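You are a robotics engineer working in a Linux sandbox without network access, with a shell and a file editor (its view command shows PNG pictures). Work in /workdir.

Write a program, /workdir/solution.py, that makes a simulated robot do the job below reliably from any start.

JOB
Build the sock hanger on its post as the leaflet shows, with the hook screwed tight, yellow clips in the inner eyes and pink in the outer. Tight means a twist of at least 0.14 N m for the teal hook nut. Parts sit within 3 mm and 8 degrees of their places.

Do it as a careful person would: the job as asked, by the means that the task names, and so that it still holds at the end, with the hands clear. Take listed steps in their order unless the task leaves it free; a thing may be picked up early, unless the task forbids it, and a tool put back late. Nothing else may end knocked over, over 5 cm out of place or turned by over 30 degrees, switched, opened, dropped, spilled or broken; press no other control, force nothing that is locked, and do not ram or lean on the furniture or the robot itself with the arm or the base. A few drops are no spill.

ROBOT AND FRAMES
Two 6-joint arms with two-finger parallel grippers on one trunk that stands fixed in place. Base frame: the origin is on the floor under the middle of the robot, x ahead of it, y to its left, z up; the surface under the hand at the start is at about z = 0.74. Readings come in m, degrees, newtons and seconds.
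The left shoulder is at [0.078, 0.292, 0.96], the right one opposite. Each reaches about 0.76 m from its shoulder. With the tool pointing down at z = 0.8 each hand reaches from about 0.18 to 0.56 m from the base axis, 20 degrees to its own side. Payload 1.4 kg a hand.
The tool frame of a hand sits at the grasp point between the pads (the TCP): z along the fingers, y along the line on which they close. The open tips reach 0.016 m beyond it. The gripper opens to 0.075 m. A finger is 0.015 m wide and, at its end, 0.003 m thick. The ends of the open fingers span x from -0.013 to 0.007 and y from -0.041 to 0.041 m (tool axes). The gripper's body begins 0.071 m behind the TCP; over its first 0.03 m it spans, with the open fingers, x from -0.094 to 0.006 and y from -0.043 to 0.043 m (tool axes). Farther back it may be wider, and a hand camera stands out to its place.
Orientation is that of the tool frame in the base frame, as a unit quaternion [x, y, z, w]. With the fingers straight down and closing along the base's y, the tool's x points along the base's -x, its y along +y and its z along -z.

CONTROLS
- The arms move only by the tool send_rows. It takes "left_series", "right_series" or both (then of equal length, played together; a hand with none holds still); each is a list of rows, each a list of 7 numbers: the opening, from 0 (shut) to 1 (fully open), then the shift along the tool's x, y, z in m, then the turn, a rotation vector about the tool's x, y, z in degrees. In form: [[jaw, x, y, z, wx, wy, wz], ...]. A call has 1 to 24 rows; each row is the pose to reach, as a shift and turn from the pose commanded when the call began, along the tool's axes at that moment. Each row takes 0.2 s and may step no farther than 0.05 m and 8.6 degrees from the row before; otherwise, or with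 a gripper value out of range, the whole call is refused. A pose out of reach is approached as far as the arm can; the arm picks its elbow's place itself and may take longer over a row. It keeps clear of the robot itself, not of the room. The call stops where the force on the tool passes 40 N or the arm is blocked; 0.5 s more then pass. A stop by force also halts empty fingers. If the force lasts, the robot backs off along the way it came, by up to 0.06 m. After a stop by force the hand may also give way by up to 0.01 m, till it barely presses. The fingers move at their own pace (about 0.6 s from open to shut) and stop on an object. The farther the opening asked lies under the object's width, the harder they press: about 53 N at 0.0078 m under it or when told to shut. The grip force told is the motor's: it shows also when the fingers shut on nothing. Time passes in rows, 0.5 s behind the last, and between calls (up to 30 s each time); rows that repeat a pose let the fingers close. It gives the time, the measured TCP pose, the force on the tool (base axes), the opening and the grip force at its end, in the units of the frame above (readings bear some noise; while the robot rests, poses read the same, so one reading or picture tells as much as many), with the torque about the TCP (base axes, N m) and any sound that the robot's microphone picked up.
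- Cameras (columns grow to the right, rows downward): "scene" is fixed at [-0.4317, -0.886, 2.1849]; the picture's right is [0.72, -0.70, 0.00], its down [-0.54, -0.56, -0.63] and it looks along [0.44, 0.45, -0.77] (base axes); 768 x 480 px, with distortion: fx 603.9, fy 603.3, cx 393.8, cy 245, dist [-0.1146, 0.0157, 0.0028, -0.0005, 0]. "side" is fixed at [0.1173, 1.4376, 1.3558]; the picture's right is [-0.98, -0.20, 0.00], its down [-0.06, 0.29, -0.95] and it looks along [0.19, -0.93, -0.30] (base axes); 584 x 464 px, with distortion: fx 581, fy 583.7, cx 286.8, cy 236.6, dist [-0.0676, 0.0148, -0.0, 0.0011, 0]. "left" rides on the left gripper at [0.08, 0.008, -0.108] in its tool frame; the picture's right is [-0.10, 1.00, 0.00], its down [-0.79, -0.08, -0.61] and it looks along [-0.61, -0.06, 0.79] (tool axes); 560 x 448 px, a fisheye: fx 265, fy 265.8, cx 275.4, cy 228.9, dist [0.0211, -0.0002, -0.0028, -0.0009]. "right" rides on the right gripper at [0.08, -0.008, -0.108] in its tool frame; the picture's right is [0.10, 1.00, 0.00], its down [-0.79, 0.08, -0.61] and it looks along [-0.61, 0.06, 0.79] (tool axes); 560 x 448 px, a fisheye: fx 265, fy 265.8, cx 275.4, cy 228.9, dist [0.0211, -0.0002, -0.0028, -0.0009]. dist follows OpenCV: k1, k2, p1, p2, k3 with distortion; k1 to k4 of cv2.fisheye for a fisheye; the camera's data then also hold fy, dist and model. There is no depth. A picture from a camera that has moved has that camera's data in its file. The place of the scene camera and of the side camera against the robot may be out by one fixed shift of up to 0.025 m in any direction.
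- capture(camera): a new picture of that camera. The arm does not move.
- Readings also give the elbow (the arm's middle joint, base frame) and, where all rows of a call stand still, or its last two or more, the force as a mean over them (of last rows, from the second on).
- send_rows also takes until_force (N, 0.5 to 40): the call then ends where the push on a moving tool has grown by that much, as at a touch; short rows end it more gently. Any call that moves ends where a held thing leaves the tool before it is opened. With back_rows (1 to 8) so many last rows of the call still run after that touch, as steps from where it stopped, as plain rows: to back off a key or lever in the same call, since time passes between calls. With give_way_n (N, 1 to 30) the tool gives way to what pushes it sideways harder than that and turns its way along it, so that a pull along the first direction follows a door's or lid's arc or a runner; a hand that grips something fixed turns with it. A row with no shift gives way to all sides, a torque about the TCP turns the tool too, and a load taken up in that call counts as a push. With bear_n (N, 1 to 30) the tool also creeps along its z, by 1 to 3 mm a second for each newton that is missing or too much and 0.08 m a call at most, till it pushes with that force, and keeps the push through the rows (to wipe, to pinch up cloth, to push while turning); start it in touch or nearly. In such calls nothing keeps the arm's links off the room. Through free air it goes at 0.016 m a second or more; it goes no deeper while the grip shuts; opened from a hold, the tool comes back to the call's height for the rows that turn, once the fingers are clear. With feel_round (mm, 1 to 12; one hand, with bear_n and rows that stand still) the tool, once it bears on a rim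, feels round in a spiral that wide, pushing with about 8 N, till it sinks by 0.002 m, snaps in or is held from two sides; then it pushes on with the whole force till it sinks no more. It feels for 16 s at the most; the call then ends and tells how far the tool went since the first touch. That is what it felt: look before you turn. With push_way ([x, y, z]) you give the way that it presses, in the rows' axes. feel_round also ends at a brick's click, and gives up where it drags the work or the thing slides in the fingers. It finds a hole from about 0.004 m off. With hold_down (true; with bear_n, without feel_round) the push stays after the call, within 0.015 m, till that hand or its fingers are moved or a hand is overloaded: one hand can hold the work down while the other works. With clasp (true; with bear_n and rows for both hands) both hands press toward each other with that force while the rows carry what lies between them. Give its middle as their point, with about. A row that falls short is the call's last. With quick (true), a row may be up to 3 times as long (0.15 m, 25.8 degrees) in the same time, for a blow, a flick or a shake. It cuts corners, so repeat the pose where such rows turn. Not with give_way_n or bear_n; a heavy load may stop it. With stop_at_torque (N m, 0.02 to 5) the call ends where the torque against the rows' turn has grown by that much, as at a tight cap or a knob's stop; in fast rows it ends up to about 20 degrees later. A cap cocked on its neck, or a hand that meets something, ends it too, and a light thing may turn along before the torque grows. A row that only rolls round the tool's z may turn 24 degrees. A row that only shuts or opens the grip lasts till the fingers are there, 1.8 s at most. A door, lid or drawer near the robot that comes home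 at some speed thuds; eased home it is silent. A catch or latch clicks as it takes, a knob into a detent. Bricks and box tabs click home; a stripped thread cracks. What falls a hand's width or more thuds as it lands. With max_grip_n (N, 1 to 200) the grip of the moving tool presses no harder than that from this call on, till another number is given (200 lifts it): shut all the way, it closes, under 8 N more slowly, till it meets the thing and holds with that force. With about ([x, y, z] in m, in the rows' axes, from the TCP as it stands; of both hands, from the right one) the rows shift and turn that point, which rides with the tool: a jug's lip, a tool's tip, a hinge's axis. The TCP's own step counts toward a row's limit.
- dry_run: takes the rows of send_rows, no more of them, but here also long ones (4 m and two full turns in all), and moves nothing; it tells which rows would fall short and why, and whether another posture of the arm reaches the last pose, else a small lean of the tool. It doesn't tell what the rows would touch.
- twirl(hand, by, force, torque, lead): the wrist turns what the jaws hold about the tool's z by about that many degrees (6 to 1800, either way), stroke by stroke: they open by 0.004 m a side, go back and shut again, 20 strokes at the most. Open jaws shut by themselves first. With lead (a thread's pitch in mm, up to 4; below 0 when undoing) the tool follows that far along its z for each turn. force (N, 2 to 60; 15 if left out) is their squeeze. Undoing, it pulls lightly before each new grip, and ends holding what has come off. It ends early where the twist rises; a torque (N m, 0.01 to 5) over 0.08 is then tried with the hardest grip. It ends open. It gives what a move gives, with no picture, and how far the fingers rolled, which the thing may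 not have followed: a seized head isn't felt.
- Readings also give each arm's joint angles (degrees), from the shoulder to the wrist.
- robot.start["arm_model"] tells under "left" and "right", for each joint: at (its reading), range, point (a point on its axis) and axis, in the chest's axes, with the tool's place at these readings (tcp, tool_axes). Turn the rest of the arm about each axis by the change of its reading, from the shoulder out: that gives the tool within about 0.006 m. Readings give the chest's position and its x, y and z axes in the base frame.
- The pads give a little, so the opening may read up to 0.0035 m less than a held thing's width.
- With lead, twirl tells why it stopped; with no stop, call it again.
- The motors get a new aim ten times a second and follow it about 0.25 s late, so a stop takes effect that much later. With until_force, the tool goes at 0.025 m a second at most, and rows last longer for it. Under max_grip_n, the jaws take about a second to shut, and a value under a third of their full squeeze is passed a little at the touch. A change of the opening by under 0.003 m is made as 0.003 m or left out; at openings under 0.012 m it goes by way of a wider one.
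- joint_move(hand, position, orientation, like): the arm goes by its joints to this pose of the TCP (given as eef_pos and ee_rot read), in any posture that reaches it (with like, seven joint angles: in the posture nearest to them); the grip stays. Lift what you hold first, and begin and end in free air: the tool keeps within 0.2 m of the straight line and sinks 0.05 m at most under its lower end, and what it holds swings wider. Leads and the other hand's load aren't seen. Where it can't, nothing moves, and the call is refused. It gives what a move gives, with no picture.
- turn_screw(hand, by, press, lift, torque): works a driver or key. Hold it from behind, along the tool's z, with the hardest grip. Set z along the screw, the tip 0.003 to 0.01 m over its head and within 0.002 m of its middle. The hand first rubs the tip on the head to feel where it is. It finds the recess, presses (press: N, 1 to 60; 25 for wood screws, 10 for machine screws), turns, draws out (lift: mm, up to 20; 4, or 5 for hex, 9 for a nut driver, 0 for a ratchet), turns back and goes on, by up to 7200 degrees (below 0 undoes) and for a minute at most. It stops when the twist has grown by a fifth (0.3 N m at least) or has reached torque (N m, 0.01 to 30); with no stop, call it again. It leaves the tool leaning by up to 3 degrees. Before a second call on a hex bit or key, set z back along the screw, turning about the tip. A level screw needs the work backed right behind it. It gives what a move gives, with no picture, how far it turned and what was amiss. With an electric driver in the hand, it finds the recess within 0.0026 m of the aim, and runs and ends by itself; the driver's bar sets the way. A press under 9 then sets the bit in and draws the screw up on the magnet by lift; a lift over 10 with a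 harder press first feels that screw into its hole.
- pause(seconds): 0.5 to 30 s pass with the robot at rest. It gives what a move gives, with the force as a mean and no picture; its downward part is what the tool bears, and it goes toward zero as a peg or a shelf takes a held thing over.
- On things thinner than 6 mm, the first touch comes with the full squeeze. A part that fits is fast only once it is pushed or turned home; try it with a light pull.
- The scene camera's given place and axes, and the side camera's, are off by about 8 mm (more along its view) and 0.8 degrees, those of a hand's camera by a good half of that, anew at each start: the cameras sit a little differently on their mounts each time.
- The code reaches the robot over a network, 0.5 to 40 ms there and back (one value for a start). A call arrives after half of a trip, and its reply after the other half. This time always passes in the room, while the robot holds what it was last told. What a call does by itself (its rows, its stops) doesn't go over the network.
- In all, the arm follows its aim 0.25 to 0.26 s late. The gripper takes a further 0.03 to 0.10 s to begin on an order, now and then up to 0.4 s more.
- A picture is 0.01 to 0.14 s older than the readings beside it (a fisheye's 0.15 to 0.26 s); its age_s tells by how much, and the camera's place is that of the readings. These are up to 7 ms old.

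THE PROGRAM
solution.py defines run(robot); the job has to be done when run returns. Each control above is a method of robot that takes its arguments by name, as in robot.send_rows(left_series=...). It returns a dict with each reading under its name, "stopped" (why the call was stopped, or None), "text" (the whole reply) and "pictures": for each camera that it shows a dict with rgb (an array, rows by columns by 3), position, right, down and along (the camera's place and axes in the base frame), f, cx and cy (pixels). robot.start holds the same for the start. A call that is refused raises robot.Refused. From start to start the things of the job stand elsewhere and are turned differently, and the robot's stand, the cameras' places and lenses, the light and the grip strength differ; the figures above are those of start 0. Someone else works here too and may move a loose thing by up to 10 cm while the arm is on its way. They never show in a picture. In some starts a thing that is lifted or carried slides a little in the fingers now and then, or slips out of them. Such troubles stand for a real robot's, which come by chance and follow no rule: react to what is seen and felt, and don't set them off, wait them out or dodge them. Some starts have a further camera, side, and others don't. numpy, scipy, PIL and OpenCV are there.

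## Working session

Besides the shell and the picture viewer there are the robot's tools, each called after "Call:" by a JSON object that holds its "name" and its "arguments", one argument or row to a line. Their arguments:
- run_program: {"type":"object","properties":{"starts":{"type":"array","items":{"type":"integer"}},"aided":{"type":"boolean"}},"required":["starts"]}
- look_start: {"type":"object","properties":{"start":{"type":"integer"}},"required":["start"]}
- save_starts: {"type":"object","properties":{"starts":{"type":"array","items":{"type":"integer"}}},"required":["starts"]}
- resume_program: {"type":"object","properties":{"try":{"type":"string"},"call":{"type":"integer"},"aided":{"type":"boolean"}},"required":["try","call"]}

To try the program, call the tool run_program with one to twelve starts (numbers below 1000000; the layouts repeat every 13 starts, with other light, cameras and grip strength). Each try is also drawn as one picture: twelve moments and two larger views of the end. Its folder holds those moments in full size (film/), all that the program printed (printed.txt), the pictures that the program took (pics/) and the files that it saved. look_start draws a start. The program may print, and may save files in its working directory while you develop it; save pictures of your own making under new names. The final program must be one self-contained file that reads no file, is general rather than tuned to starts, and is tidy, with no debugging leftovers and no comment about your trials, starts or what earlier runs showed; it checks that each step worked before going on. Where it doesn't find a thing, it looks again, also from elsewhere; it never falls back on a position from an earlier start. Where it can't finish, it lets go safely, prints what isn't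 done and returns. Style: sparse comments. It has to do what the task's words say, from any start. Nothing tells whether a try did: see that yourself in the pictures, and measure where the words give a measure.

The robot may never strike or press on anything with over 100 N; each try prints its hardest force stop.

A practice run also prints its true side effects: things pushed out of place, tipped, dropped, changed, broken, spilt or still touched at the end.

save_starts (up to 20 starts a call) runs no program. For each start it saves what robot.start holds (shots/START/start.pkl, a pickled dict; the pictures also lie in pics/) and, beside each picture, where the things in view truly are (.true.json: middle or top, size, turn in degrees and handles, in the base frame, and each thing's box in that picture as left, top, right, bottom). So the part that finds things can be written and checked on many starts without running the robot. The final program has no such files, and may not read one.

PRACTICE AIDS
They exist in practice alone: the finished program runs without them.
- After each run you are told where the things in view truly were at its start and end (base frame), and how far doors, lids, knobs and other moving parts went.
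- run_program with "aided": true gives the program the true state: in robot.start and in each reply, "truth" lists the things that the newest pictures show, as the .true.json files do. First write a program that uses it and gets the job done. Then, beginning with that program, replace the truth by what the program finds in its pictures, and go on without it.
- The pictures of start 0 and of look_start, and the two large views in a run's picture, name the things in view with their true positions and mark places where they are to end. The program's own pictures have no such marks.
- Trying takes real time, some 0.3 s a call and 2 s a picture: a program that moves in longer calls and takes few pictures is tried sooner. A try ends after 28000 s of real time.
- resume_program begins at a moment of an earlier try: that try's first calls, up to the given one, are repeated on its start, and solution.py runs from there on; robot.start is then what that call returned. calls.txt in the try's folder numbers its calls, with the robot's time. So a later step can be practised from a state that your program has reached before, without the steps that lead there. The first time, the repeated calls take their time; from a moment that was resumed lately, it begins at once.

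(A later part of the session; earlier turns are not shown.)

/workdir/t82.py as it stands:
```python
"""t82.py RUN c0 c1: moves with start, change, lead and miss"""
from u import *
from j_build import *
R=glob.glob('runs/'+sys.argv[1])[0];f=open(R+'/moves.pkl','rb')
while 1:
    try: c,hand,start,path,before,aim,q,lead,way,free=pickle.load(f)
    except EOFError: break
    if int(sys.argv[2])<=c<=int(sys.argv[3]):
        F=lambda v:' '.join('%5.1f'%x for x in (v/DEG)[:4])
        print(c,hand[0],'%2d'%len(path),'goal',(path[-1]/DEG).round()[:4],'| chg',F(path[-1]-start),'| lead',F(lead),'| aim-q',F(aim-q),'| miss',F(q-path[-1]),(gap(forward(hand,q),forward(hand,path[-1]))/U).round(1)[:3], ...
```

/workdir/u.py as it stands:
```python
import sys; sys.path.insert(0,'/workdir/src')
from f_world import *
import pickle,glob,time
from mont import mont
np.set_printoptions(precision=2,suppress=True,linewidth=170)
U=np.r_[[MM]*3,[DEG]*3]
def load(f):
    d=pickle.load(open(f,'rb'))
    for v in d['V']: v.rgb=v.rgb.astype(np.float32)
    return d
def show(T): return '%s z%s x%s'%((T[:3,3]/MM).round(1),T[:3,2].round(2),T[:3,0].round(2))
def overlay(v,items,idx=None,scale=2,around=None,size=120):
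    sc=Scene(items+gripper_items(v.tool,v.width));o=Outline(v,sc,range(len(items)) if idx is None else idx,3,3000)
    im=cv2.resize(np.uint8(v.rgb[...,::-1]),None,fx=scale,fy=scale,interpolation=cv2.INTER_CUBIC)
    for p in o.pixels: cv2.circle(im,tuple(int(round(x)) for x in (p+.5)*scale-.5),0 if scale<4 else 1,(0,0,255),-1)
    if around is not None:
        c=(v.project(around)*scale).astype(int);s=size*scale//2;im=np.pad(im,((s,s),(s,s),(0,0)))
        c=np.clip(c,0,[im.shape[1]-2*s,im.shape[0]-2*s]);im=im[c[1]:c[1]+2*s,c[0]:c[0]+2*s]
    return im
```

```bash
cd /workdir; python3 t82.py 039_start2011 0 290 | grep " r " | cut -c1-200
```

```text
2 r  7 goal [ 0. 11. 94. 70.] | chg  25.3   4.4   6.3 -15.4 | lead   0.2   0.7   0.5  -0.6 | aim-q   0.3   0.5   0.0  -0.3 | miss  -0.1   0.2   0.5  -0.3 [-0.7 -0.5 -3.2] 
9 r  9 goal [-50.   5.  88.  78.] | chg -49.9  -6.3  -6.5   8.4 | lead  -0.2  -0.7  -0.5   0.6 | aim-q  -0.6  -0.7  -0.5   0.2 | miss   0.4  -0.0  -0.0   0.4 [-1.1  1.4  0.2] 
18 r 10 goal [-27.  25.  97.  51.] | chg  22.7  20.5   8.6 -27.1 | lead   0.2   0.7   0.4  -0.6 | aim-q   0.3   0.6   0.6  -0.6 | miss  -0.1   0.1  -0.2   0.0 [ 0.9 -0.5  0.3] 
20 r 21 goal [-30.  39.  78.  61.] | chg  -2.9  13.2 -18.9   9.7 | lead  -0.2   0.7  -0.5   0.5 | aim-q  -0.2   0.9  -0.8   0.5 | miss   0.0  -0.2   0.3   0.0 [-1.1  0.7  0.3] 
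22 r  6 goal [-7. 36. 83. 60.] | chg  22.8  -2.5   5.5  -1.1 | lead   0.2  -0.7   0.5  -0.6 | aim-q   0.2  -0.6  -0.1  -0.0 | miss   0.0  -0.1   0.6  -0.5 [-0.9  0.5 -2.2] 
24 r 17 goal [-12.  32.  88.  66.] | chg  -5.3  -3.5   3.8   7.0 | lead  -0.2  -0.7   0.4   0.5 | aim-q  -0.4  -0.8   0.4   0.3 | miss   0.1   0.2  -0.0   0.3 [-1.3  0.9 -0.8] 
26 r 10 goal [-50.   5.  88.  78.] | chg -37.7 -27.7   0.3  11.3 | lead  -0.2  -0.7   0.4   0.5 | aim-q  -0.2  -0.8  -0.5   0.3 | miss  -0.0   0.1   0.9   0.2 [-2.7  2.8 -4.1] 
41 r 11 goal [-11.  -6. 163. -16.] | chg  38.8 -10.7  74.4 -93.8 | lead   0.2  -0.7   0.4  -0.6 | aim-q   0.3  -0.0   0.7  -1.5 | miss  -0.1  -0.7  -0.3   0.9 [1.  0.4 2.4] 
42 r  3 goal [-11.   3. 165. -27.] | chg   0.1  10.0   2.4 -12.3 | lead   0.2   0.7   0.4  -0.6 | aim-q  -0.1   0.7   0.4  -1.1 | miss   0.3  -0.0   0.1   0.4 [-2.1  0.9 -1.1] 
44 r  3 goal [-12.   9. 163. -30.] | chg  -1.1   5.2  -1.8  -3.7 | lead  -0.2   0.7  -0.5  -0.7 | aim-q  -0.2   0.9  -0.6  -1.0 | miss  -0.1  -0.2   0.1   0.3 [-1.4 -0.2 -0.1] 
46 r  3 goal [-13.  15. 162. -35.] | chg  -0.9   6.1  -1.4  -5.4 | lead  -0.2   0.7  -0.5  -0.7 | aim-q   0.1   0.6  -0.3  -0.9 | miss  -0.3   0.1  -0.2   0.2 [ 0.4 -0.6 -0.3] 
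48 r  4 goal [-19.  11. 167. -38.] | chg  -5.5  -3.7   5.6  -3.0 | lead  -0.2  -0.6   0.4  -0.7 | aim-q  -1.0  -1.1   1.3  -1.3 | miss   0.9   0.5  -0.9   0.6 [ 4.7  1.7 -0. ] T
49 r  4 goal [-19.  -1. 166. -24.] | chg  -0.8 -12.8  -0.8  13.4 | lead  -0.2  -0.6  -0.5   0.5 | aim-q  -1.1  -1.8   0.5   0.3 | miss   0.9   1.2  -1.0   0.2 [ 5.   2.  -0.8] 
52 r 29 goal [-62. -12. 123.  79.] | chg -44.4 -12.0 -41.8 103.0 | lead  -0.2  -0.7  -0.5   0.5 | aim-q  -2.1   0.0  -1.0   1.8 | miss   1.9  -0.7   0.5  -1.4 [ 5.   4.  -0.7] 
53 r  7 goal [-48.   2. 134.  42.] | chg  12.1  15.3  10.8 -35.6 | lead   0.2   0.7   0.4  -0.7 | aim-q  -1.1   0.1   0.7   0.5 | miss   1.3   0.6  -0.3  -1.2 [ 5.9  1.5 -1.7] 
54 r  4 goal [-45.  13. 124.  38.] | chg   2.2   9.9  -9.2  -2.5 | lead   0.2   0.6  -0.5  -0.7 | aim-q  -0.8   0.3  -0.7   0.7 | miss   1.0   0.4   0.1  -1.4 [ 4.9  2.5 -1.8] 
56 r  3 goal [-45.  14. 126.  35.] | chg  -0.9   0.8   1.2  -1.7 | lead  -0.2   0.6   0.5  -0.6 | aim-q  -1.0   0.3   0.6   0.3 | miss   0.8   0.3  -0.2  -0.9 [ 4.4  1.4 -0.3] 
58 r  3 goal [-45.  13. 125.  38.] | chg  -0.7  -1.6  -0.9   3.4 | lead  -0.2  -0.6  -0.5   0.5 | aim-q  -1.2  -1.1  -0.5   1.5 | miss   1.0   0.4  -0.0  -1.0 [ 4.3  2.7 -1.9] 
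59 r  3 goal [-45.  14. 126.  35.] | chg  -1.0   0.9   1.1  -1.4 | lead  -0.3   0.6   0.5  -0.6 | aim-q  -1.2   0.5   0.4   0.7 | miss   0.9   0.1   0.1  -1.2 [ 4.8  2.5 -0.2] 
61 r  3 goal [-45.  13. 125.  37.] | chg  -0.9  -1.6  -0.8   3.2 | lead  -0.4  -0.7  -0.5   0.6 | aim-q  -1.3  -1.1  -0.5   1.6 | miss   1.0   0.4   0.0  -1.0 [ 4.4  2.5 -1.8] 
62 r  3 goal [-45.  14. 126.  35.] | chg  -1.0   1.0   1.0  -1.3 | lead  -0.4   0.6   0.5  -0.5 | aim-q  -1.3   0.3   0.6   0.5 | miss   0.9   0.3  -0.1  -1.0 [ 4.8  2.4 -0.4] 
64 r  3 goal [-45.  16. 127.  32.] | chg  -1.0   1.8   1.4  -2.4 | lead  -0.5   0.5   0.5  -0.4 | aim-q  -1.2   0.7   0.8   1.2 | miss   0.7  -0.2  -0.3  -1.7 [8.5 0.8 7. ] 
66 r  3 goal [-44.  14. 125.  34.] | chg   0.0  -2.3  -1.5   3.7 | lead  -0.0  -0.7  -0.5   0.6 | aim-q  -0.9  -1.0  -0.5   1.6 | miss   0.9   0.2   0.0  -1.0 [ 4.6  3.1 -0.2] 
67 r  3 goal [-45.  13. 125.  38.] | chg  -1.5  -1.1  -0.7   4.9 | lead  -0.5  -0.8  -0.5   0.7 | aim-q  -1.4  -1.1  -0.4   1.4 | miss   0.9   0.3  -0.1  -0.7 [ 3.8  2.8 -0.8] 
69 r  3 goal [-45.  14. 126.  35.] | chg  -0.9   1.2   1.2  -1.9 | lead  -0.6   0.5   0.5  -0.4 | aim-q  -1.3   0.2   0.8   0.1 | miss   0.7   0.3  -0.3  -0.5 [ 3.6  1.5 -0.5] 
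71 r  3 goal [-46.  17. 128.  30.] | chg  -1.7   2.5   2.8  -5.1 | lead  -0.7   0.5   0.6  -0.3 | aim-q  -1.3   0.4   0.4   0.6 | miss   0.7   0.1   0.2  -0.9 [ 2.5  1.8 -1.8] 
73 r  3 goal [-44.  14. 126.  34.] | chg   0.8  -2.7  -2.2   5.6 | lead   0.1  -0.8  -0.5   0.8 | aim-q  -0.8  -1.1  -0.2   1.2 | miss   0.9   0.3  -0.3  -0.4 [ 4.1  2.1 -0.4] 
74 r  3 goal [-45.  16. 127.  32.] | chg  -1.2   1.2   1.2  -1.9 | lead  -0.7   0.5   0.5  -0.3 | aim-q  -1.2   0.2   0.8  -0.1 | miss   0.5   0.3  -0.3  -0.1 [2.8 1.4 0.1] 
76 r  5 goal [-45.  22. 130.  23.] | chg  -0.9   6.1   3.1  -8.9 | lead  -0.8   0.4   0.6  -0.2 | aim-q  -1.3   0.6   0.6   0.0 | miss   0.5  -0.1  -0.0  -0.3 [ 1.7  1.  -0.2] 
78 r  3 goal [-45.  20. 129.  26.] | chg  -0.2  -2.3  -0.7   3.2 | lead  -0.8  -0.8  -0.5   0.8 | aim-q  -1.1  -1.2  -0.4   1.4 | miss   0.3   0.4  -0.1  -0.6 [ 2.   0.5 -1.6] 
79 r  3 goal [-45.  22. 130.  24.] | chg  -0.4   1.4   0.7  -1.7 | lead  -0.8   0.5   0.6  -0.2 | aim-q  -1.2   0.4   0.8   0.0 | miss   0.4   0.0  -0.2  -0.2 [2.4 0.8 0.9] 
81 r  3 goal [-45.  20. 129.  25.] | chg  -0.4  -1.5  -0.3   2.1 | lead  -0.8  -0.9  -0.5   0.9 | aim-q  -1.3  -1.3  -0.1   1.0 | miss   0.5   0.4  -0.4  -0.1 [ 2.6  0.6 -1.2] 
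82 r  3 goal [-45.  22. 130.  23.] | chg  -0.5   1.4   1.0  -2.2 | lead  -0.8   0.5   0.6  -0.2 | aim-q  -1.1   0.3   0.6   0.4 | miss   0.4   0.1  -0.0  -0.6 [2.5 1.1 0.4] 
84 r  3 goal [-45.  25. 130.  21.] | chg  -0.3   2.3   0.3  -1.8 | lead  -0.8   0.4   0.6  -0.1 | aim-q  -1.2   0.7   0.4   0.5 | miss   0.4  -0.3   0.2  -0.6 [2.5 1.6 2.3] T
87 r  4 goal [-48.  20. 129.  29.] | chg  -3.7  -4.1  -1.7   8.8 | lead  -0.8  -0.9  -0.5   0.9 | aim-q  -1.3  -1.1  -0.3   1.4 | miss   0.5   0.2  -0.1  -0.5 [ 3.   0.5 -0.7] 
90 r  3 goal [-48.  16. 126.  35.] | chg   0.0  -3.9  -1.9   5.9 | lead  -0.0  -1.0  -0.5   0.9 | aim-q  -1.0  -1.1  -0.5   1.8 | miss   1.0   0.2   0.0  -0.9 [ 4.3  3.  -0.8] 
92 r 36 goal [-6. 25. 90. 68.] | chg  41.0   8.3 -36.4  34.4 | lead   0.1   0.4  -0.5   1.0 | aim-q  -0.2  -0.7   1.4  -0.2 | miss   0.3   1.2  -1.9   1.2 [4.3 1.5 0.8] 
93 r  6 goal [ -6.  35. 104.  44.] | chg  -0.3   9.0  15.7 -25.2 | lead  -0.8   0.4   0.6  -0.1 | aim-q  -0.7  -0.4   2.4  -1.4 | miss  -0.1   0.9  -1.8   1.2 [ 3.8 -0.9  1.1] 
95 r  3 goal [ -5.  36. 106.  41.] | chg   0.5   0.4   3.6  -4.8 | lead   0.1   0.4   0.6  -0.2 | aim-q   0.0  -0.4   2.6  -1.7 | miss   0.0   0.7  -1.9   1.5 [4.4 0.6 1.8] 
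97 r  3 goal [ -5.  38. 107.  37.] | chg   0.0   1.2   3.1  -5.1 | lead  -0.0   0.4   0.7  -0.2 | aim-q  -0.4   0.1   2.9  -2.7 | miss   0.4   0.3  -2.2   2.4 [5.  0.7 6.1] 
99 r  3 goal [ -6.  37. 106.  39.] | chg  -0.9  -1.6   1.2   0.0 | lead  -0.8  -1.0   0.8  -0.0 | aim-q  -0.6  -2.2   2.0  -0.3 | miss  -0.3   1.2  -1.2   0.3 [ 3.  -2.2 -3.3] 
101 r  3 goal [ -5.  38. 107.  36.] | chg   0.9  -0.2   2.9  -3.5 | lead   0.1  -1.0   0.8  -0.3 | aim-q  -0.0  -0.9   2.5  -1.6 | miss   0.1  -0.1  -1.7   1.3 [ 6.6 -1.8  6.7] 
102 r  4 goal [ -5.  34. 104.  43.] | chg   0.3  -4.0  -1.5   5.5 | lead   0.1  -1.0  -0.4   0.9 | aim-q  -0.2  -2.0   0.9   0.1 | miss   0.2   0.9  -1.3   0.9 [ 2.7  1.1 -1. ] 
103 r  4 goal [-4. 29. 99. 54.] | chg   0.0  -5.3  -4.4   9.7 | lead  -0.0  -1.1  -0.4   0.9 | aim-q  -0.2  -2.1   1.0   0.1 | miss   0.2   1.0  -1.3   0.8 [ 2.5  0.8 -1.3] 
104 r  9 goal [-2. 43. 75. 64.] | chg   2.0  12.3 -22.4   9.7 | lead   0.1   0.4  -0.3   0.8 | aim-q  -0.0  -0.4   1.6  -0.5 | miss   0.1   0.8  -1.9   1.3 [3.2 1.6 1.8] 
107 r  8 goal [-28.  29.  92.  52.] | chg -25.5 -14.8  19.9 -13.6 | lead  -0.8  -1.2   0.9  -0.4 | aim-q  -1.0  -1.9   1.6  -0.4 | miss   0.2   0.7  -0.7  -0.0 [ 2.9 -0.8 -1.6] 
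110 r  8 goal [-17.  24. 125.   3.] | chg  10.4  -5.5  33.7 -49.0 | lead   0.1  -1.2   0.9  -0.4 | aim-q  -0.4  -1.6   1.5  -0.8 | miss   0.5   0.3  -0.6   0.4 [ 2.   2.5 -0.2] 
112 r  3 goal [-17.  28. 123.   2.] | chg   0.1   3.0  -1.4  -1.4 | lead   0.0   0.3  -0.2  -0.4 | aim-q  -0.3   0.1   0.4  -1.0 | miss   0.3   0.1  -0.7   0.5 [2.6 1.7 1.2] 
114 r  3 goal [-16.  31. 122.   0.] | chg  -0.0   3.4  -0.7  -2.6 | lead  -0.0   0.3  -0.2  -0.5 | aim-q  -0.4   0.1   0.7  -1.3 | miss   0.4   0.2  -0.9   0.8 [3.1 1.3 1.6] 
116 r  3 goal [-17.  29. 122.   2.] | chg  -1.1  -2.2   1.3   1.4 | lead  -0.9  -1.3   1.0   0.8 | aim-q  -0.7  -1.5   1.4  -0.4 | miss  -0.1   0.2  -0.4   1.2 [-2.6 -0.7 -1. ] 
118 r  3 goal [-17.  31. 122.   1.] | chg   0.5   1.9  -0.2  -2.7 | lead   0.0   0.3  -0.1  -0.5 | aim-q  -0.2  -0.1   1.1  -1.5 | miss   0.2   0.4  -1.2   1.0 [ 3.7 -0.2  1.3] 
120 r  3 goal [-17.  28. 120.   6.] | chg  -0.0  -3.3  -0.5   3.9 | lead  -0.0  -1.3  -0.1   0.7 | aim-q  -0.3  -1.7   0.7  -0.1 | miss   0.3   0.4  -0.8   0.8 [2.1 1.8 0.1] T
121 r  4 goal [-15.  34. 107.  28.] | chg   1.3   5.3 -12.1  21.4 | lead   0.0   0.2  -0.1   0.7 | aim-q  -0.3  -0.1   0.6   0.4 | miss   0.3   0.3  -0.7   0.3 [2.8 0.7 0.7] T
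122 r 10 goal [-16.  24. 103.  42.] | chg  -0.9 -10.6  -3.5  14.1 | lead  -0.8  -1.3  -0.1   0.7 | aim-q  -0.9  -2.2   0.9  -0.0 | miss   0.0   0.9  -1.0   0.7 [ 1.4 -1.3 -1.2] 
124 r 16 goal [ 16.   5. 130.  28.] | chg  31.6 -19.5  28.2 -15.4 | lead   0.0  -1.3   1.1  -0.6 | aim-q   0.1  -2.1   1.9  -0.6 | miss  -0.1   0.8  -0.8  -0.0 [ 4.6 -0.1 -0.2] 
125 r  4 goal [ 16.  13. 135.  15.] | chg   0.1   6.7   6.1 -12.8 | lead   0.0   0.2   1.1  -0.6 | aim-q  -0.1  -0.4   1.8  -0.9 | miss   0.1   0.6  -0.7   0.3 [ 1.8  0.8 -0.6] 
127 r  8 goal [ 17.  20. 137.   4.] | chg   0.4   7.2   3.1 -10.8 | lead   0.0   0.1   1.2  -0.6 | aim-q  -0.1  -0.0   1.6  -1.0 | miss   0.1   0.2  -0.4   0.4 [0.6 0.5 0.1] T
129 r  4 goal [ 14.  14. 137.  12.] | chg  -2.9  -6.6   0.2   7.6 | lead  -0.8  -1.4   1.2   0.6 | aim-q  -0.4  -1.8   1.7   0.2 | miss  -0.4   0.4  -0.5   0.4 [ 2.  -1.9 -0.3] 
131 r  4 goal [ 13.   6. 132.  26.] | chg  -0.0  -8.2  -4.8  13.0 | lead  -0.0  -1.4  -0.1   0.6 | aim-q  -0.2  -1.9   0.5   0.7 | miss   0.2   0.4  -0.6  -0.1 [2.7 1.6 0.5] 
132 r 19 goal [-50.   5.  88.  78.] | chg -63.6  -1.5 -43.4  52.4 | lead  -0.8  -1.5   0.0   0.6 | aim-q  -1.3  -0.9  -0.3   0.6 | miss   0.5  -0.6   0.3   0.0 [1.6 3.6 1.4] 
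158 r 26 goal [55. 40. 95. 57.] | chg 104.2  35.8   7.4 -21.4 | lead   0.0   0.1   1.2  -0.6 | aim-q   0.6  -0.1   1.6  -0.7 | miss  -0.6   0.2  -0.5   0.1 [ 4.1 -1.   0. ] 
159 r  3 goal [55. 43. 97. 52.] | chg   0.6   2.9   1.7  -4.4 | lead   0.1   0.1   1.2  -0.6 | aim-q   0.6  -0.1   2.0  -0.9 | miss  -0.5   0.2  -0.8   0.2 [4.2 0.7 0.8] 
161 r  3 goal [54. 44. 98. 50.] | chg   0.3   0.7   2.2  -2.9 | lead   0.1   0.1   1.2  -0.7 | aim-q   0.4   0.1   2.0  -1.2 | miss  -0.3   0.0  -0.7   0.5 [3.  0.7 2. ] 
163 r  3 goal [53. 46. 99. 47.] | chg  -0.8   1.4   2.1  -3.6 | lead  -0.9   0.1   1.3  -0.7 | aim-q   0.0   0.1   1.9  -0.9 | miss  -0.9   0.0  -0.6   0.2 [ 5.6 -1.5  1.4] 
165 r  3 goal [54. 44. 99. 49.] | chg   1.7  -1.1  -0.3   1.9 | lead   0.1  -1.5  -0.0   0.6 | aim-q   0.8  -2.1   1.3  -0.1 | miss  -0.8   0.6  -1.3   0.7 [5.4 0.1 0.3] 
167 r  3 goal [53. 46. 98. 47.] | chg  -0.4   1.0   1.1  -2.0 | lead  -0.9   0.1   1.4  -0.7 | aim-q   0.1  -0.1   2.0  -1.0 | miss  -0.9   0.1  -0.6   0.2 [ 5.7 -2.3  0.9] 
168 r  4 goal [54. 43. 95. 54.] | chg   1.8  -2.8  -2.8   6.1 | lead   0.1  -1.6  -0.0   0.5 | aim-q   0.7  -1.8   1.0   0.1 | miss  -0.6   0.2  -1.0   0.5 [5.  0.1 1.7] 
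169 r 17 goal [ 41.  17. 110.  45.] | chg -12.5 -26.6  16.4  -9.3 | lead  -0.9  -1.6   1.4  -0.8 | aim-q   0.2  -2.1   1.9  -0.6 | miss  -1.0   0.5  -0.5  -0.2 [ 5.4 -2.5 -0.9] 
172 r 15 goal [46. 41. 78. 73.] | chg   6.0  23.0 -32.2  28.7 | lead   0.2   0.1   0.0   0.5 | aim-q   0.6  -0.3   1.4  -0.3 | miss  -0.4   0.3  -1.4   0.8 [4.3 0.5 3.3] 
175 r  5 goal [55. 44. 95. 54.] | chg   9.5   2.8  19.1 -20.6 | lead   0.2   0.0   1.5  -0.7 | aim-q   0.5   0.1   1.6  -0.8 | miss  -0.2  -0.1  -0.1   0.0 [ 2.  -0.2  0.9] 
177 r  3 goal [54. 45. 97. 51.] | chg  -0.6   1.1   1.7  -2.9 | lead  -0.8   0.0   1.5  -0.8 | aim-q   0.0   0.1   1.7  -1.2 | miss  -0.8  -0.0  -0.3   0.4 [ 3.1 -3.6  1.1] 
179 r  3 goal [53. 46. 98. 48.] | chg  -0.2   1.5   1.5  -3.5 | lead  -0.8   0.0   1.5  -0.8 | aim-q   0.1  -0.1   2.1  -1.3 | miss  -0.9   0.1  -0.5   0.5 [ 4.4 -3.1  1.1] 
181 r  3 goal [54. 45. 97. 50.] | chg   1.7  -1.4  -0.2   1.5 | lead   0.3  -1.6   0.1   0.4 | aim-q   0.6  -1.9   1.2  -0.3 | miss  -0.4   0.2  -1.1   0.8 [3.5 1.  1.9] 
183 r  3 goal [53. 46. 98. 47.] | chg  -0.5   0.7   2.0  -3.1 | lead  -0.8   0.0   1.6  -0.9 | aim-q   0.0  -0.1   2.0  -1.2 | miss  -0.8   0.1  -0.4   0.3 [ 4.2 -3.1  0.8] 
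184 r  4 goal [54. 43. 95. 54.] | chg   1.8  -2.8  -2.8   6.1 | lead   0.3  -1.7   0.1   0.4 | aim-q   0.7  -2.0   0.9   0.3 | miss  -0.4   0.3  -0.8   0.0 [4.6 1.2 0.5] 
185 r 21 goal [ 24.  21. 107.  49.] | chg -29.3 -22.6  12.2  -4.9 | lead  -0.8  -1.7   1.6  -0.9 | aim-q  -0.2  -2.1   2.2  -1.0 | miss  -0.6   0.4  -0.6   0.1 [ 3.9 -2.   0.1] 
188 r 16 goal [ 27.  16. 111.  46.] | chg   3.0  -5.6   4.7  -2.9 | lead   0.4  -1.8   1.7  -0.9 | aim-q   0.4  -2.0   1.8  -0.6 | miss  -0.1   0.3  -0.1  -0.3 [ 1.4  0.5 -1. ] 
191 r 10 goal [55. 45. 94. 54.] | chg  28.4  28.8 -16.1   8.0 | lead   0.4   0.0   0.2   0.4 | aim-q   0.8  -0.0   1.3  -0.2 | miss  -0.4   0.0  -1.1   0.6 [4.6 2.3 3. ] 
193 r  3 goal [54. 45. 96. 51.] | chg  -0.5   0.6   3.1  -3.6 | lead  -0.7   0.0   1.7  -0.9 | aim-q   0.3   0.3   1.4  -0.8 | miss  -1.0  -0.3   0.2  -0.1 [ 3.9 -5.   0.8] 
195 r  3 goal [54. 47. 98. 48.] | chg   0.4   1.6   1.2  -3.0 | lead   0.4   0.0   1.7  -0.9 | aim-q   0.4   0.3   1.5  -0.8 | miss  -0.0  -0.3   0.2  -0.1 [1.1 0.  1.6] 
197 r  4 goal [53. 42. 97. 52.] | chg  -0.0  -3.9  -0.9   4.7 | lead  -0.0  -1.8   0.2   0.3 | aim-q   0.3  -1.8   1.0   0.1 | miss  -0.3   0.1  -0.8   0.2 [3.6 1.7 1.7] 
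199 r  3 goal [53. 39. 95. 57.] | chg   0.0  -3.0  -1.4   4.3 | lead  -0.0  -1.8   0.2   0.3 | aim-q   0.3  -1.9   1.1  -0.1 | miss  -0.3   0.2  -0.9   0.3 [3.8 1.5 2. ] 
201 r 40 goal [ 1. 31. 88. 50.] | chg -51.5  -9.0  -6.6  -7.2 | lead  -0.7  -1.8   0.3  -0.9 | aim-q  -0.7  -2.3   1.5  -1.4 | miss  -0.1   0.5  -1.2   0.5 [ 3.9 -0.2  2. ] 
202 r  3 goal [ 1. 32. 91. 45.] | chg   0.1   1.1   4.6  -5.5 | lead  -0.0   0.1   1.6  -0.9 | aim-q  -0.2  -0.4   2.2  -1.6 | miss   0.2   0.4  -0.6   0.7 [ 0.7  1.8 -0.8] 
204 r  3 goal [ 1. 32. 93. 42.] | chg  -0.3  -0.4   3.2  -4.2 | lead  -0.7  -1.8   1.7  -0.9 | aim-q  -0.7  -2.0   2.3  -1.7 | miss  -0.0   0.2  -0.6   0.8 [ 0.3 -0.4  0.9] 
206 r  3 goal [ 2. 34. 95. 39.] | chg   0.6   1.4   1.9  -3.2 | lead   0.4   0.0   1.8  -1.0 | aim-q  -0.0  -0.4   2.5  -1.9 | miss   0.4   0.4  -0.7   0.9 [1.4 2.7 0.8] 
208 r  5 goal [ 1. 37. 99. 31.] | chg  -0.7   3.1   4.7  -9.0 | lead  -0.7  -0.0   1.8  -1.1 | aim-q  -0.6  -0.2   2.5  -2.5 | miss  -0.1   0.2  -0.7   1.4 [-1.2 -1.   0.9] 
210 r  3 goal [ 1. 36. 97. 34.] | chg  -0.1  -1.2  -0.8   1.6 | lead  -0.7  -1.8   0.3   0.2 | aim-q  -0.6  -2.1   1.3  -0.8 | miss  -0.2   0.3  -1.0   1.1 [ 1.2 -1.3  1.7] 
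211 r  3 goal [ 1. 37. 98. 32.] | chg   0.4   0.8   1.8  -3.0 | lead   0.4  -0.1   1.9  -1.1 | aim-q   0.0  -0.3   2.4  -1.9 | miss   0.4   0.3  -0.5   0.7 [ 0.7  3.  -0.2] 
213 r  3 goal [ 1. 37. 97. 34.] | chg  -0.4  -1.1  -0.4   1.2 | lead  -0.7  -1.8   0.3   0.2 | aim-q  -0.5  -2.4   1.6  -1.1 | miss  -0.2   0.6  -1.3   1.2 [ 1.6 -0.6 -0.1] 
214 r  3 goal [ 2. 38. 98. 32.] | chg   0.5   0.5   2.0  -3.2 | lead   0.4  -0.1   1.9  -1.2 | aim-q   0.1  -0.7   3.0  -2.5 | miss   0.3   0.6  -1.0   1.4 [ 1.   2.7 -0.6] 
216 r  3 goal [ 1. 39. 99. 29.] | chg  -0.6   0.9   2.2  -4.2 | lead  -0.7  -0.1   2.0  -1.2 | aim-q  -1.0   0.8   3.0  -3.3 | miss   0.3  -0.9  -1.0   2.0 [ 1.   0.7 10.7] T
218 r  8 goal [ 2. 32. 92. 43.] | chg   0.0  -6.3  -5.7  12.0 | lead  -0.0  -1.9   0.3   0.1 | aim-q  -0.2  -2.4   1.4  -0.5 | miss   0.2   0.5  -1.1   0.6 [3.3 1.6 0.9] 
219 r  3 goal [ 1. 32. 92. 44.] | chg  -0.6  -0.6   0.7   0.1 | lead  -0.7  -1.9   2.0   0.1 | aim-q  -0.5  -2.4   2.3  -0.8 | miss  -0.2   0.4  -0.3   0.9 [-2.4 -2.  -1.8] 
221 r  3 goal [ 1. 32. 94. 41.] | chg   0.3  -0.0   1.9  -3.6 | lead   0.4  -0.0   2.0  -1.2 | aim-q   0.1  -0.5   2.1  -1.5 | miss   0.3   0.5  -0.2   0.2 [-0.   2.1 -2.5] 
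223 r  3 goal [ 1. 33. 95. 38.] | chg  -0.7   0.5   2.0  -3.2 | lead  -0.7  -0.1   2.0  -1.3 | aim-q  -0.5  -0.1   1.7  -0.9 | miss  -0.2   0.0   0.3  -0.3 [-1.  -1.9 -1.3] 
225 r  5 goal [ 1. 38. 98. 32.] | chg   0.6   4.2   2.0  -5.5 | lead   0.4  -0.1   2.0  -1.2 | aim-q   0.0  -0.1   1.8  -1.2 | miss   0.4   0.0   0.2   0.0 [-0.   2.9 -1.2] 
227 r  3 goal [ 1. 37. 97. 34.] | chg  -0.5  -1.1  -0.9   1.7 | lead  -0.7  -1.9   0.4   0.1 | aim-q  -0.6  -1.9   1.2  -1.1 | miss  -0.1  -0.0  -0.8   1.2 [ 0.4 -0.7  2.8] 
228 r  3 goal [ 2. 38. 98. 32.] | chg   0.4   1.1   1.6  -3.1 | lead   0.4  -0.1   2.0  -1.2 | aim-q  -0.1  -0.3   2.5  -2.0 | miss   0.5   0.2  -0.5   0.8 [0.7 3.3 0.7] 
230 r  3 goal [ 1. 36. 97. 34.] | chg  -1.0  -1.4  -0.4   1.3 | lead  -0.7  -1.9   0.5  -0.0 | aim-q  -0.7  -2.4   1.2  -0.6 | miss  -0.1   0.5  -0.8   0.6 [ 1.3 -0.4 -0.6] 
231 r  3 goal [ 1. 38. 98. 33.] | chg   0.3   0.6   1.5  -2.5 | lead   0.4  -0.1   2.0  -1.3 | aim-q  -0.0  -0.6   2.5  -1.9 | miss   0.4   0.5  -0.5   0.6 [ 0.8  3.  -1.3] 
233 r  3 goal [ 2. 39. 99. 29.] | chg  -0.0   1.1   2.3  -4.3 | lead  -0.0  -0.1   2.1  -1.3 | aim-q  -0.5   0.3   3.0  -3.3 | miss   0.5  -0.4  -0.9   1.9 [ 0.5 -0.   9.5] T
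235 r  8 goal [ 2. 32. 93. 43.] | chg   0.0  -6.5  -5.5  12.0 | lead  -0.0  -2.0   0.5  -0.1 | aim-q  -0.2  -2.4   1.4  -0.7 | miss   0.2   0.4  -0.9   0.6 [2.7 1.3 1.1] 
236 r  3 goal [ 2. 32. 93. 42.] | chg  -0.5  -1.0   1.5  -1.3 | lead  -0.7  -2.1   2.1  -1.3 | aim-q  -0.8  -2.5   2.6  -1.8 | miss   0.1   0.5  -0.5   0.5 [ 0.8 -0.3 -0.6] 
238 r  3 goal [ 1. 32. 95. 39.] | chg  -1.3  -0.3   2.0  -3.6 | lead  -0.7  -2.1   2.1  -1.4 | aim-q  -0.7  -2.3   2.5  -1.8 | miss  -0.0   0.2  -0.4   0.4 [ 0.4 -0.6  0.9] 
240 r  3 goal [ 1. 34. 96. 37.] | chg   0.5   1.7   1.0  -2.1 | lead   0.4  -0.1   2.2  -1.5 | aim-q   0.1  -0.2   2.2  -1.4 | miss   0.4   0.1  -0.0  -0.0 [ 0.8  2.2 -0.3] 
242 r  5 goal [ 2. 37. 99. 30.] | chg   0.4   3.5   3.8  -7.5 | lead   0.4  -0.1   2.2  -1.5 | aim-q  -0.0  -0.3   2.1  -1.7 | miss   0.5   0.1   0.1   0.2 [-0.1  3.8 -1.8] 
244 r  3 goal [ 1. 36. 98. 32.] | chg  -0.8  -1.2  -1.3   2.5 | lead  -0.7  -2.1   0.5  -0.1 | aim-q  -0.7  -1.9   0.5  -0.0 | miss  -0.1  -0.2   0.0  -0.1 [ 0.8 -0.1  1.4] 
245 r  3 goal [ 2. 37. 99. 30.] | chg   0.3   1.4   0.7  -1.8 | lead   0.4  -0.2   2.2  -1.5 | aim-q  -0.2  -0.7   3.0  -2.8 | miss   0.6   0.5  -0.8   1.3 [ 0.3  3.8 -0.6] 
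247 r  3 goal [ 1. 36. 98. 33.] | chg  -1.0  -1.8  -0.1   0.8 | lead  -0.7  -2.1   0.5  -0.1 | aim-q  -0.6  -2.3   1.3  -1.0 | miss  -0.1   0.3  -0.8   0.9 [ 1.  -0.7  1.4] 
248 r  3 goal [ 2. 37. 99. 31.] | chg   0.4   0.9   1.6  -2.8 | lead   0.4  -0.2   2.2  -1.5 | aim-q   0.2  -0.2   2.2  -2.0 | miss   0.3  -0.1  -0.1   0.4 [-0.1  1.5  1. ] 
250 r  3 goal [  1.  38. 100.  29.] | chg  -0.8   1.1   1.0  -2.2 | lead  -0.7  -0.2   2.2  -1.6 | aim-q  -0.7   0.1   1.8  -1.0 | miss  -0.0  -0.3   0.4  -0.6 [-0.2 -0.8  1. ] T
253 r  4 goal [ 5. 37. 98. 38.] | chg   3.8  -1.5  -2.3   9.2 | lead   0.4  -2.1   0.5  -0.1 | aim-q   0.1  -2.5   1.8  -1.2 | miss   0.3   0.4  -1.3   1.1 [3.7 3.4 1.5] 
255 r  4 goal [ 9. 36. 93. 48.] | chg   3.6  -0.7  -3.1   9.4 | lead   0.4  -2.2   0.6  -0.2 | aim-q   0.2  -2.4   1.8  -1.3 | miss   0.2   0.3  -1.3   1.1 [3.3 2.8 2.5] 
256 r 10 goal [-19.  34.  85.  51.] | chg -28.2  -3.2  -6.8   1.4 | lead  -0.7  -2.2   0.6  -0.2 | aim-q  -0.8  -1.8   0.7  -0.0 | miss   0.1  -0.4  -0.1  -0.2 [2.1 0.4 3. ] 
260 r 24 goal [-10.  45.  64.  74.] | chg   9.3  11.9 -21.0  22.9 | lead   0.3  -0.2   0.6  -0.2 | aim-q  -0.2  -0.9   2.1  -0.5 | miss   0.5   0.7  -1.4   0.2 [5.7 3.8 0.7] 
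263 r 17 goal [54. 50. 56. 64.] | chg  63.4   4.0  -6.9  -9.8 | lead   0.3  -0.3   0.7  -1.6 | aim-q   0.4  -0.3   1.8  -1.1 | miss  -0.1   0.0  -1.1  -0.5 [3.9 5.2 5. ] 
264 r  5 goal [54. 54. 67. 49.] | chg   0.1   3.9  12.4 -14.7 | lead   0.3  -0.3   2.2  -1.5 | aim-q   0.4   0.2   2.0  -1.0 | miss  -0.1  -0.5   0.2  -0.5 [2.2 1.2 3.2] 
266 r  3 goal [53. 55. 68. 46.] | chg  -0.5   1.8   0.4  -2.5 | lead  -0.7  -0.2   2.2  -1.5 | aim-q   0.1  -0.5   2.3  -1.7 | miss  -0.8   0.3  -0.1   0.2 [ 4.2 -4.8 -1.7] 
268 r  3 goal [53. 57. 67. 44.] | chg   0.6   2.1  -0.9  -1.8 | lead   0.3  -0.3   0.8  -1.5 | aim-q   0.5  -0.4   1.9  -1.8 | miss  -0.2   0.1  -1.1   0.3 [4.5 2.1 4.1] 
270 r  3 goal [54. 56. 66. 47.] | chg   0.6  -1.2   0.8   1.8 | lead   0.3  -2.2   2.2  -0.3 | aim-q   0.7  -2.8   2.8  -0.8 | miss  -0.4   0.6  -0.6   0.6 [ 1.8 -2.7 -2.6] 
272 r  3 goal [53. 57. 67. 45.] | chg  -0.0   0.5   0.7  -2.3 | lead  -0.0  -0.3   2.2  -1.5 | aim-q   0.2  -0.6   3.0  -1.9 | miss  -0.2   0.4  -0.8   0.4 [2.  0.7 0.5] 
274 r  4 goal [53. 55. 64. 49.] | chg  -0.0  -2.5  -2.2   4.6 | lead  -0.0  -2.2   0.8  -0.3 | aim-q   0.1  -2.8   2.1  -0.8 | miss  -0.1   0.6  -1.3   0.5 [3.1 1.9 1. ] 
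276 r 12 goal [20. 44. 72. 47.] | chg -32.8 -12.1   9.5  -2.4 | lead  -0.7  -2.3   2.3  -1.6 | aim-q  -0.4  -2.5   2.0  -0.7 | miss  -0.3   0.2   0.2  -0.8 [ 3.  -2.1 -2.2] 
278 r  3 goal [20. 45. 75. 44.] | chg   0.4   0.7   2.3  -2.3 | lead   0.3  -0.3   2.3  -1.6 | aim-q   0.2  -0.2   2.3  -1.2 | miss   0.1  -0.1  -0.1  -0.4 [1.7 1.7 1.2] 
280 r  3 goal [20. 44. 73. 46.] | chg  -0.0  -0.7  -1.1   2.2 | lead  -0.0  -2.3   0.9  -0.4 | aim-q   0.1  -2.5   1.1  -0.0 | miss  -0.1   0.2  -0.2  -0.3 [ 2.2  0.8 -0. ] 
281 r  3 goal [20. 45. 75. 44.] | chg   0.1   0.5   1.5  -1.5 | lead  -0.0  -0.3   2.3  -1.5 | aim-q  -0.0   0.0   2.4  -1.2 | miss   0.0  -0.3  -0.2  -0.4 [2.6 1.5 3.3] 
283 r  3 goal [20. 44. 73. 46.] | chg  -0.0  -0.2  -1.4   2.5 | lead  -0.0  -2.3   0.9  -0.3 | aim-q   0.2  -2.3   1.3  -0.3 | miss  -0.2   0.0  -0.4  -0.1 [ 2.4 -0.1  1.6] 
284 r  3 goal [20. 45. 74. 44.] | chg   0.2   0.6   1.6  -1.8 | lead   0.3  -0.3   2.3  -1.5 | aim-q   0.2  -0.6   2.5  -1.4 | miss   0.1   0.3  -0.2  -0.1 [ 0.5  1.1 -1.6] 
286 r  3 goal [20. 46. 76. 41.] | chg  -0.0   0.5   2.4  -2.9 | lead  -0.0  -0.3   2.3  -1.5 | aim-q   0.0  -0.3   3.0  -2.0 | miss  -0.0   0.0  -0.7   0.5 [1.4 0.4 2.6] T
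289 r  4 goal [20. 42. 77. 45.] | chg  -0.8  -4.2   0.6   3.8 | lead  -0.7  -2.3   2.3  -0.3 | aim-q  -0.3  -2.5   2.6  -0.4 | miss  -0.4   0.2  -0.3   0.1 [ 2.2 -2.3  0.4] 
```

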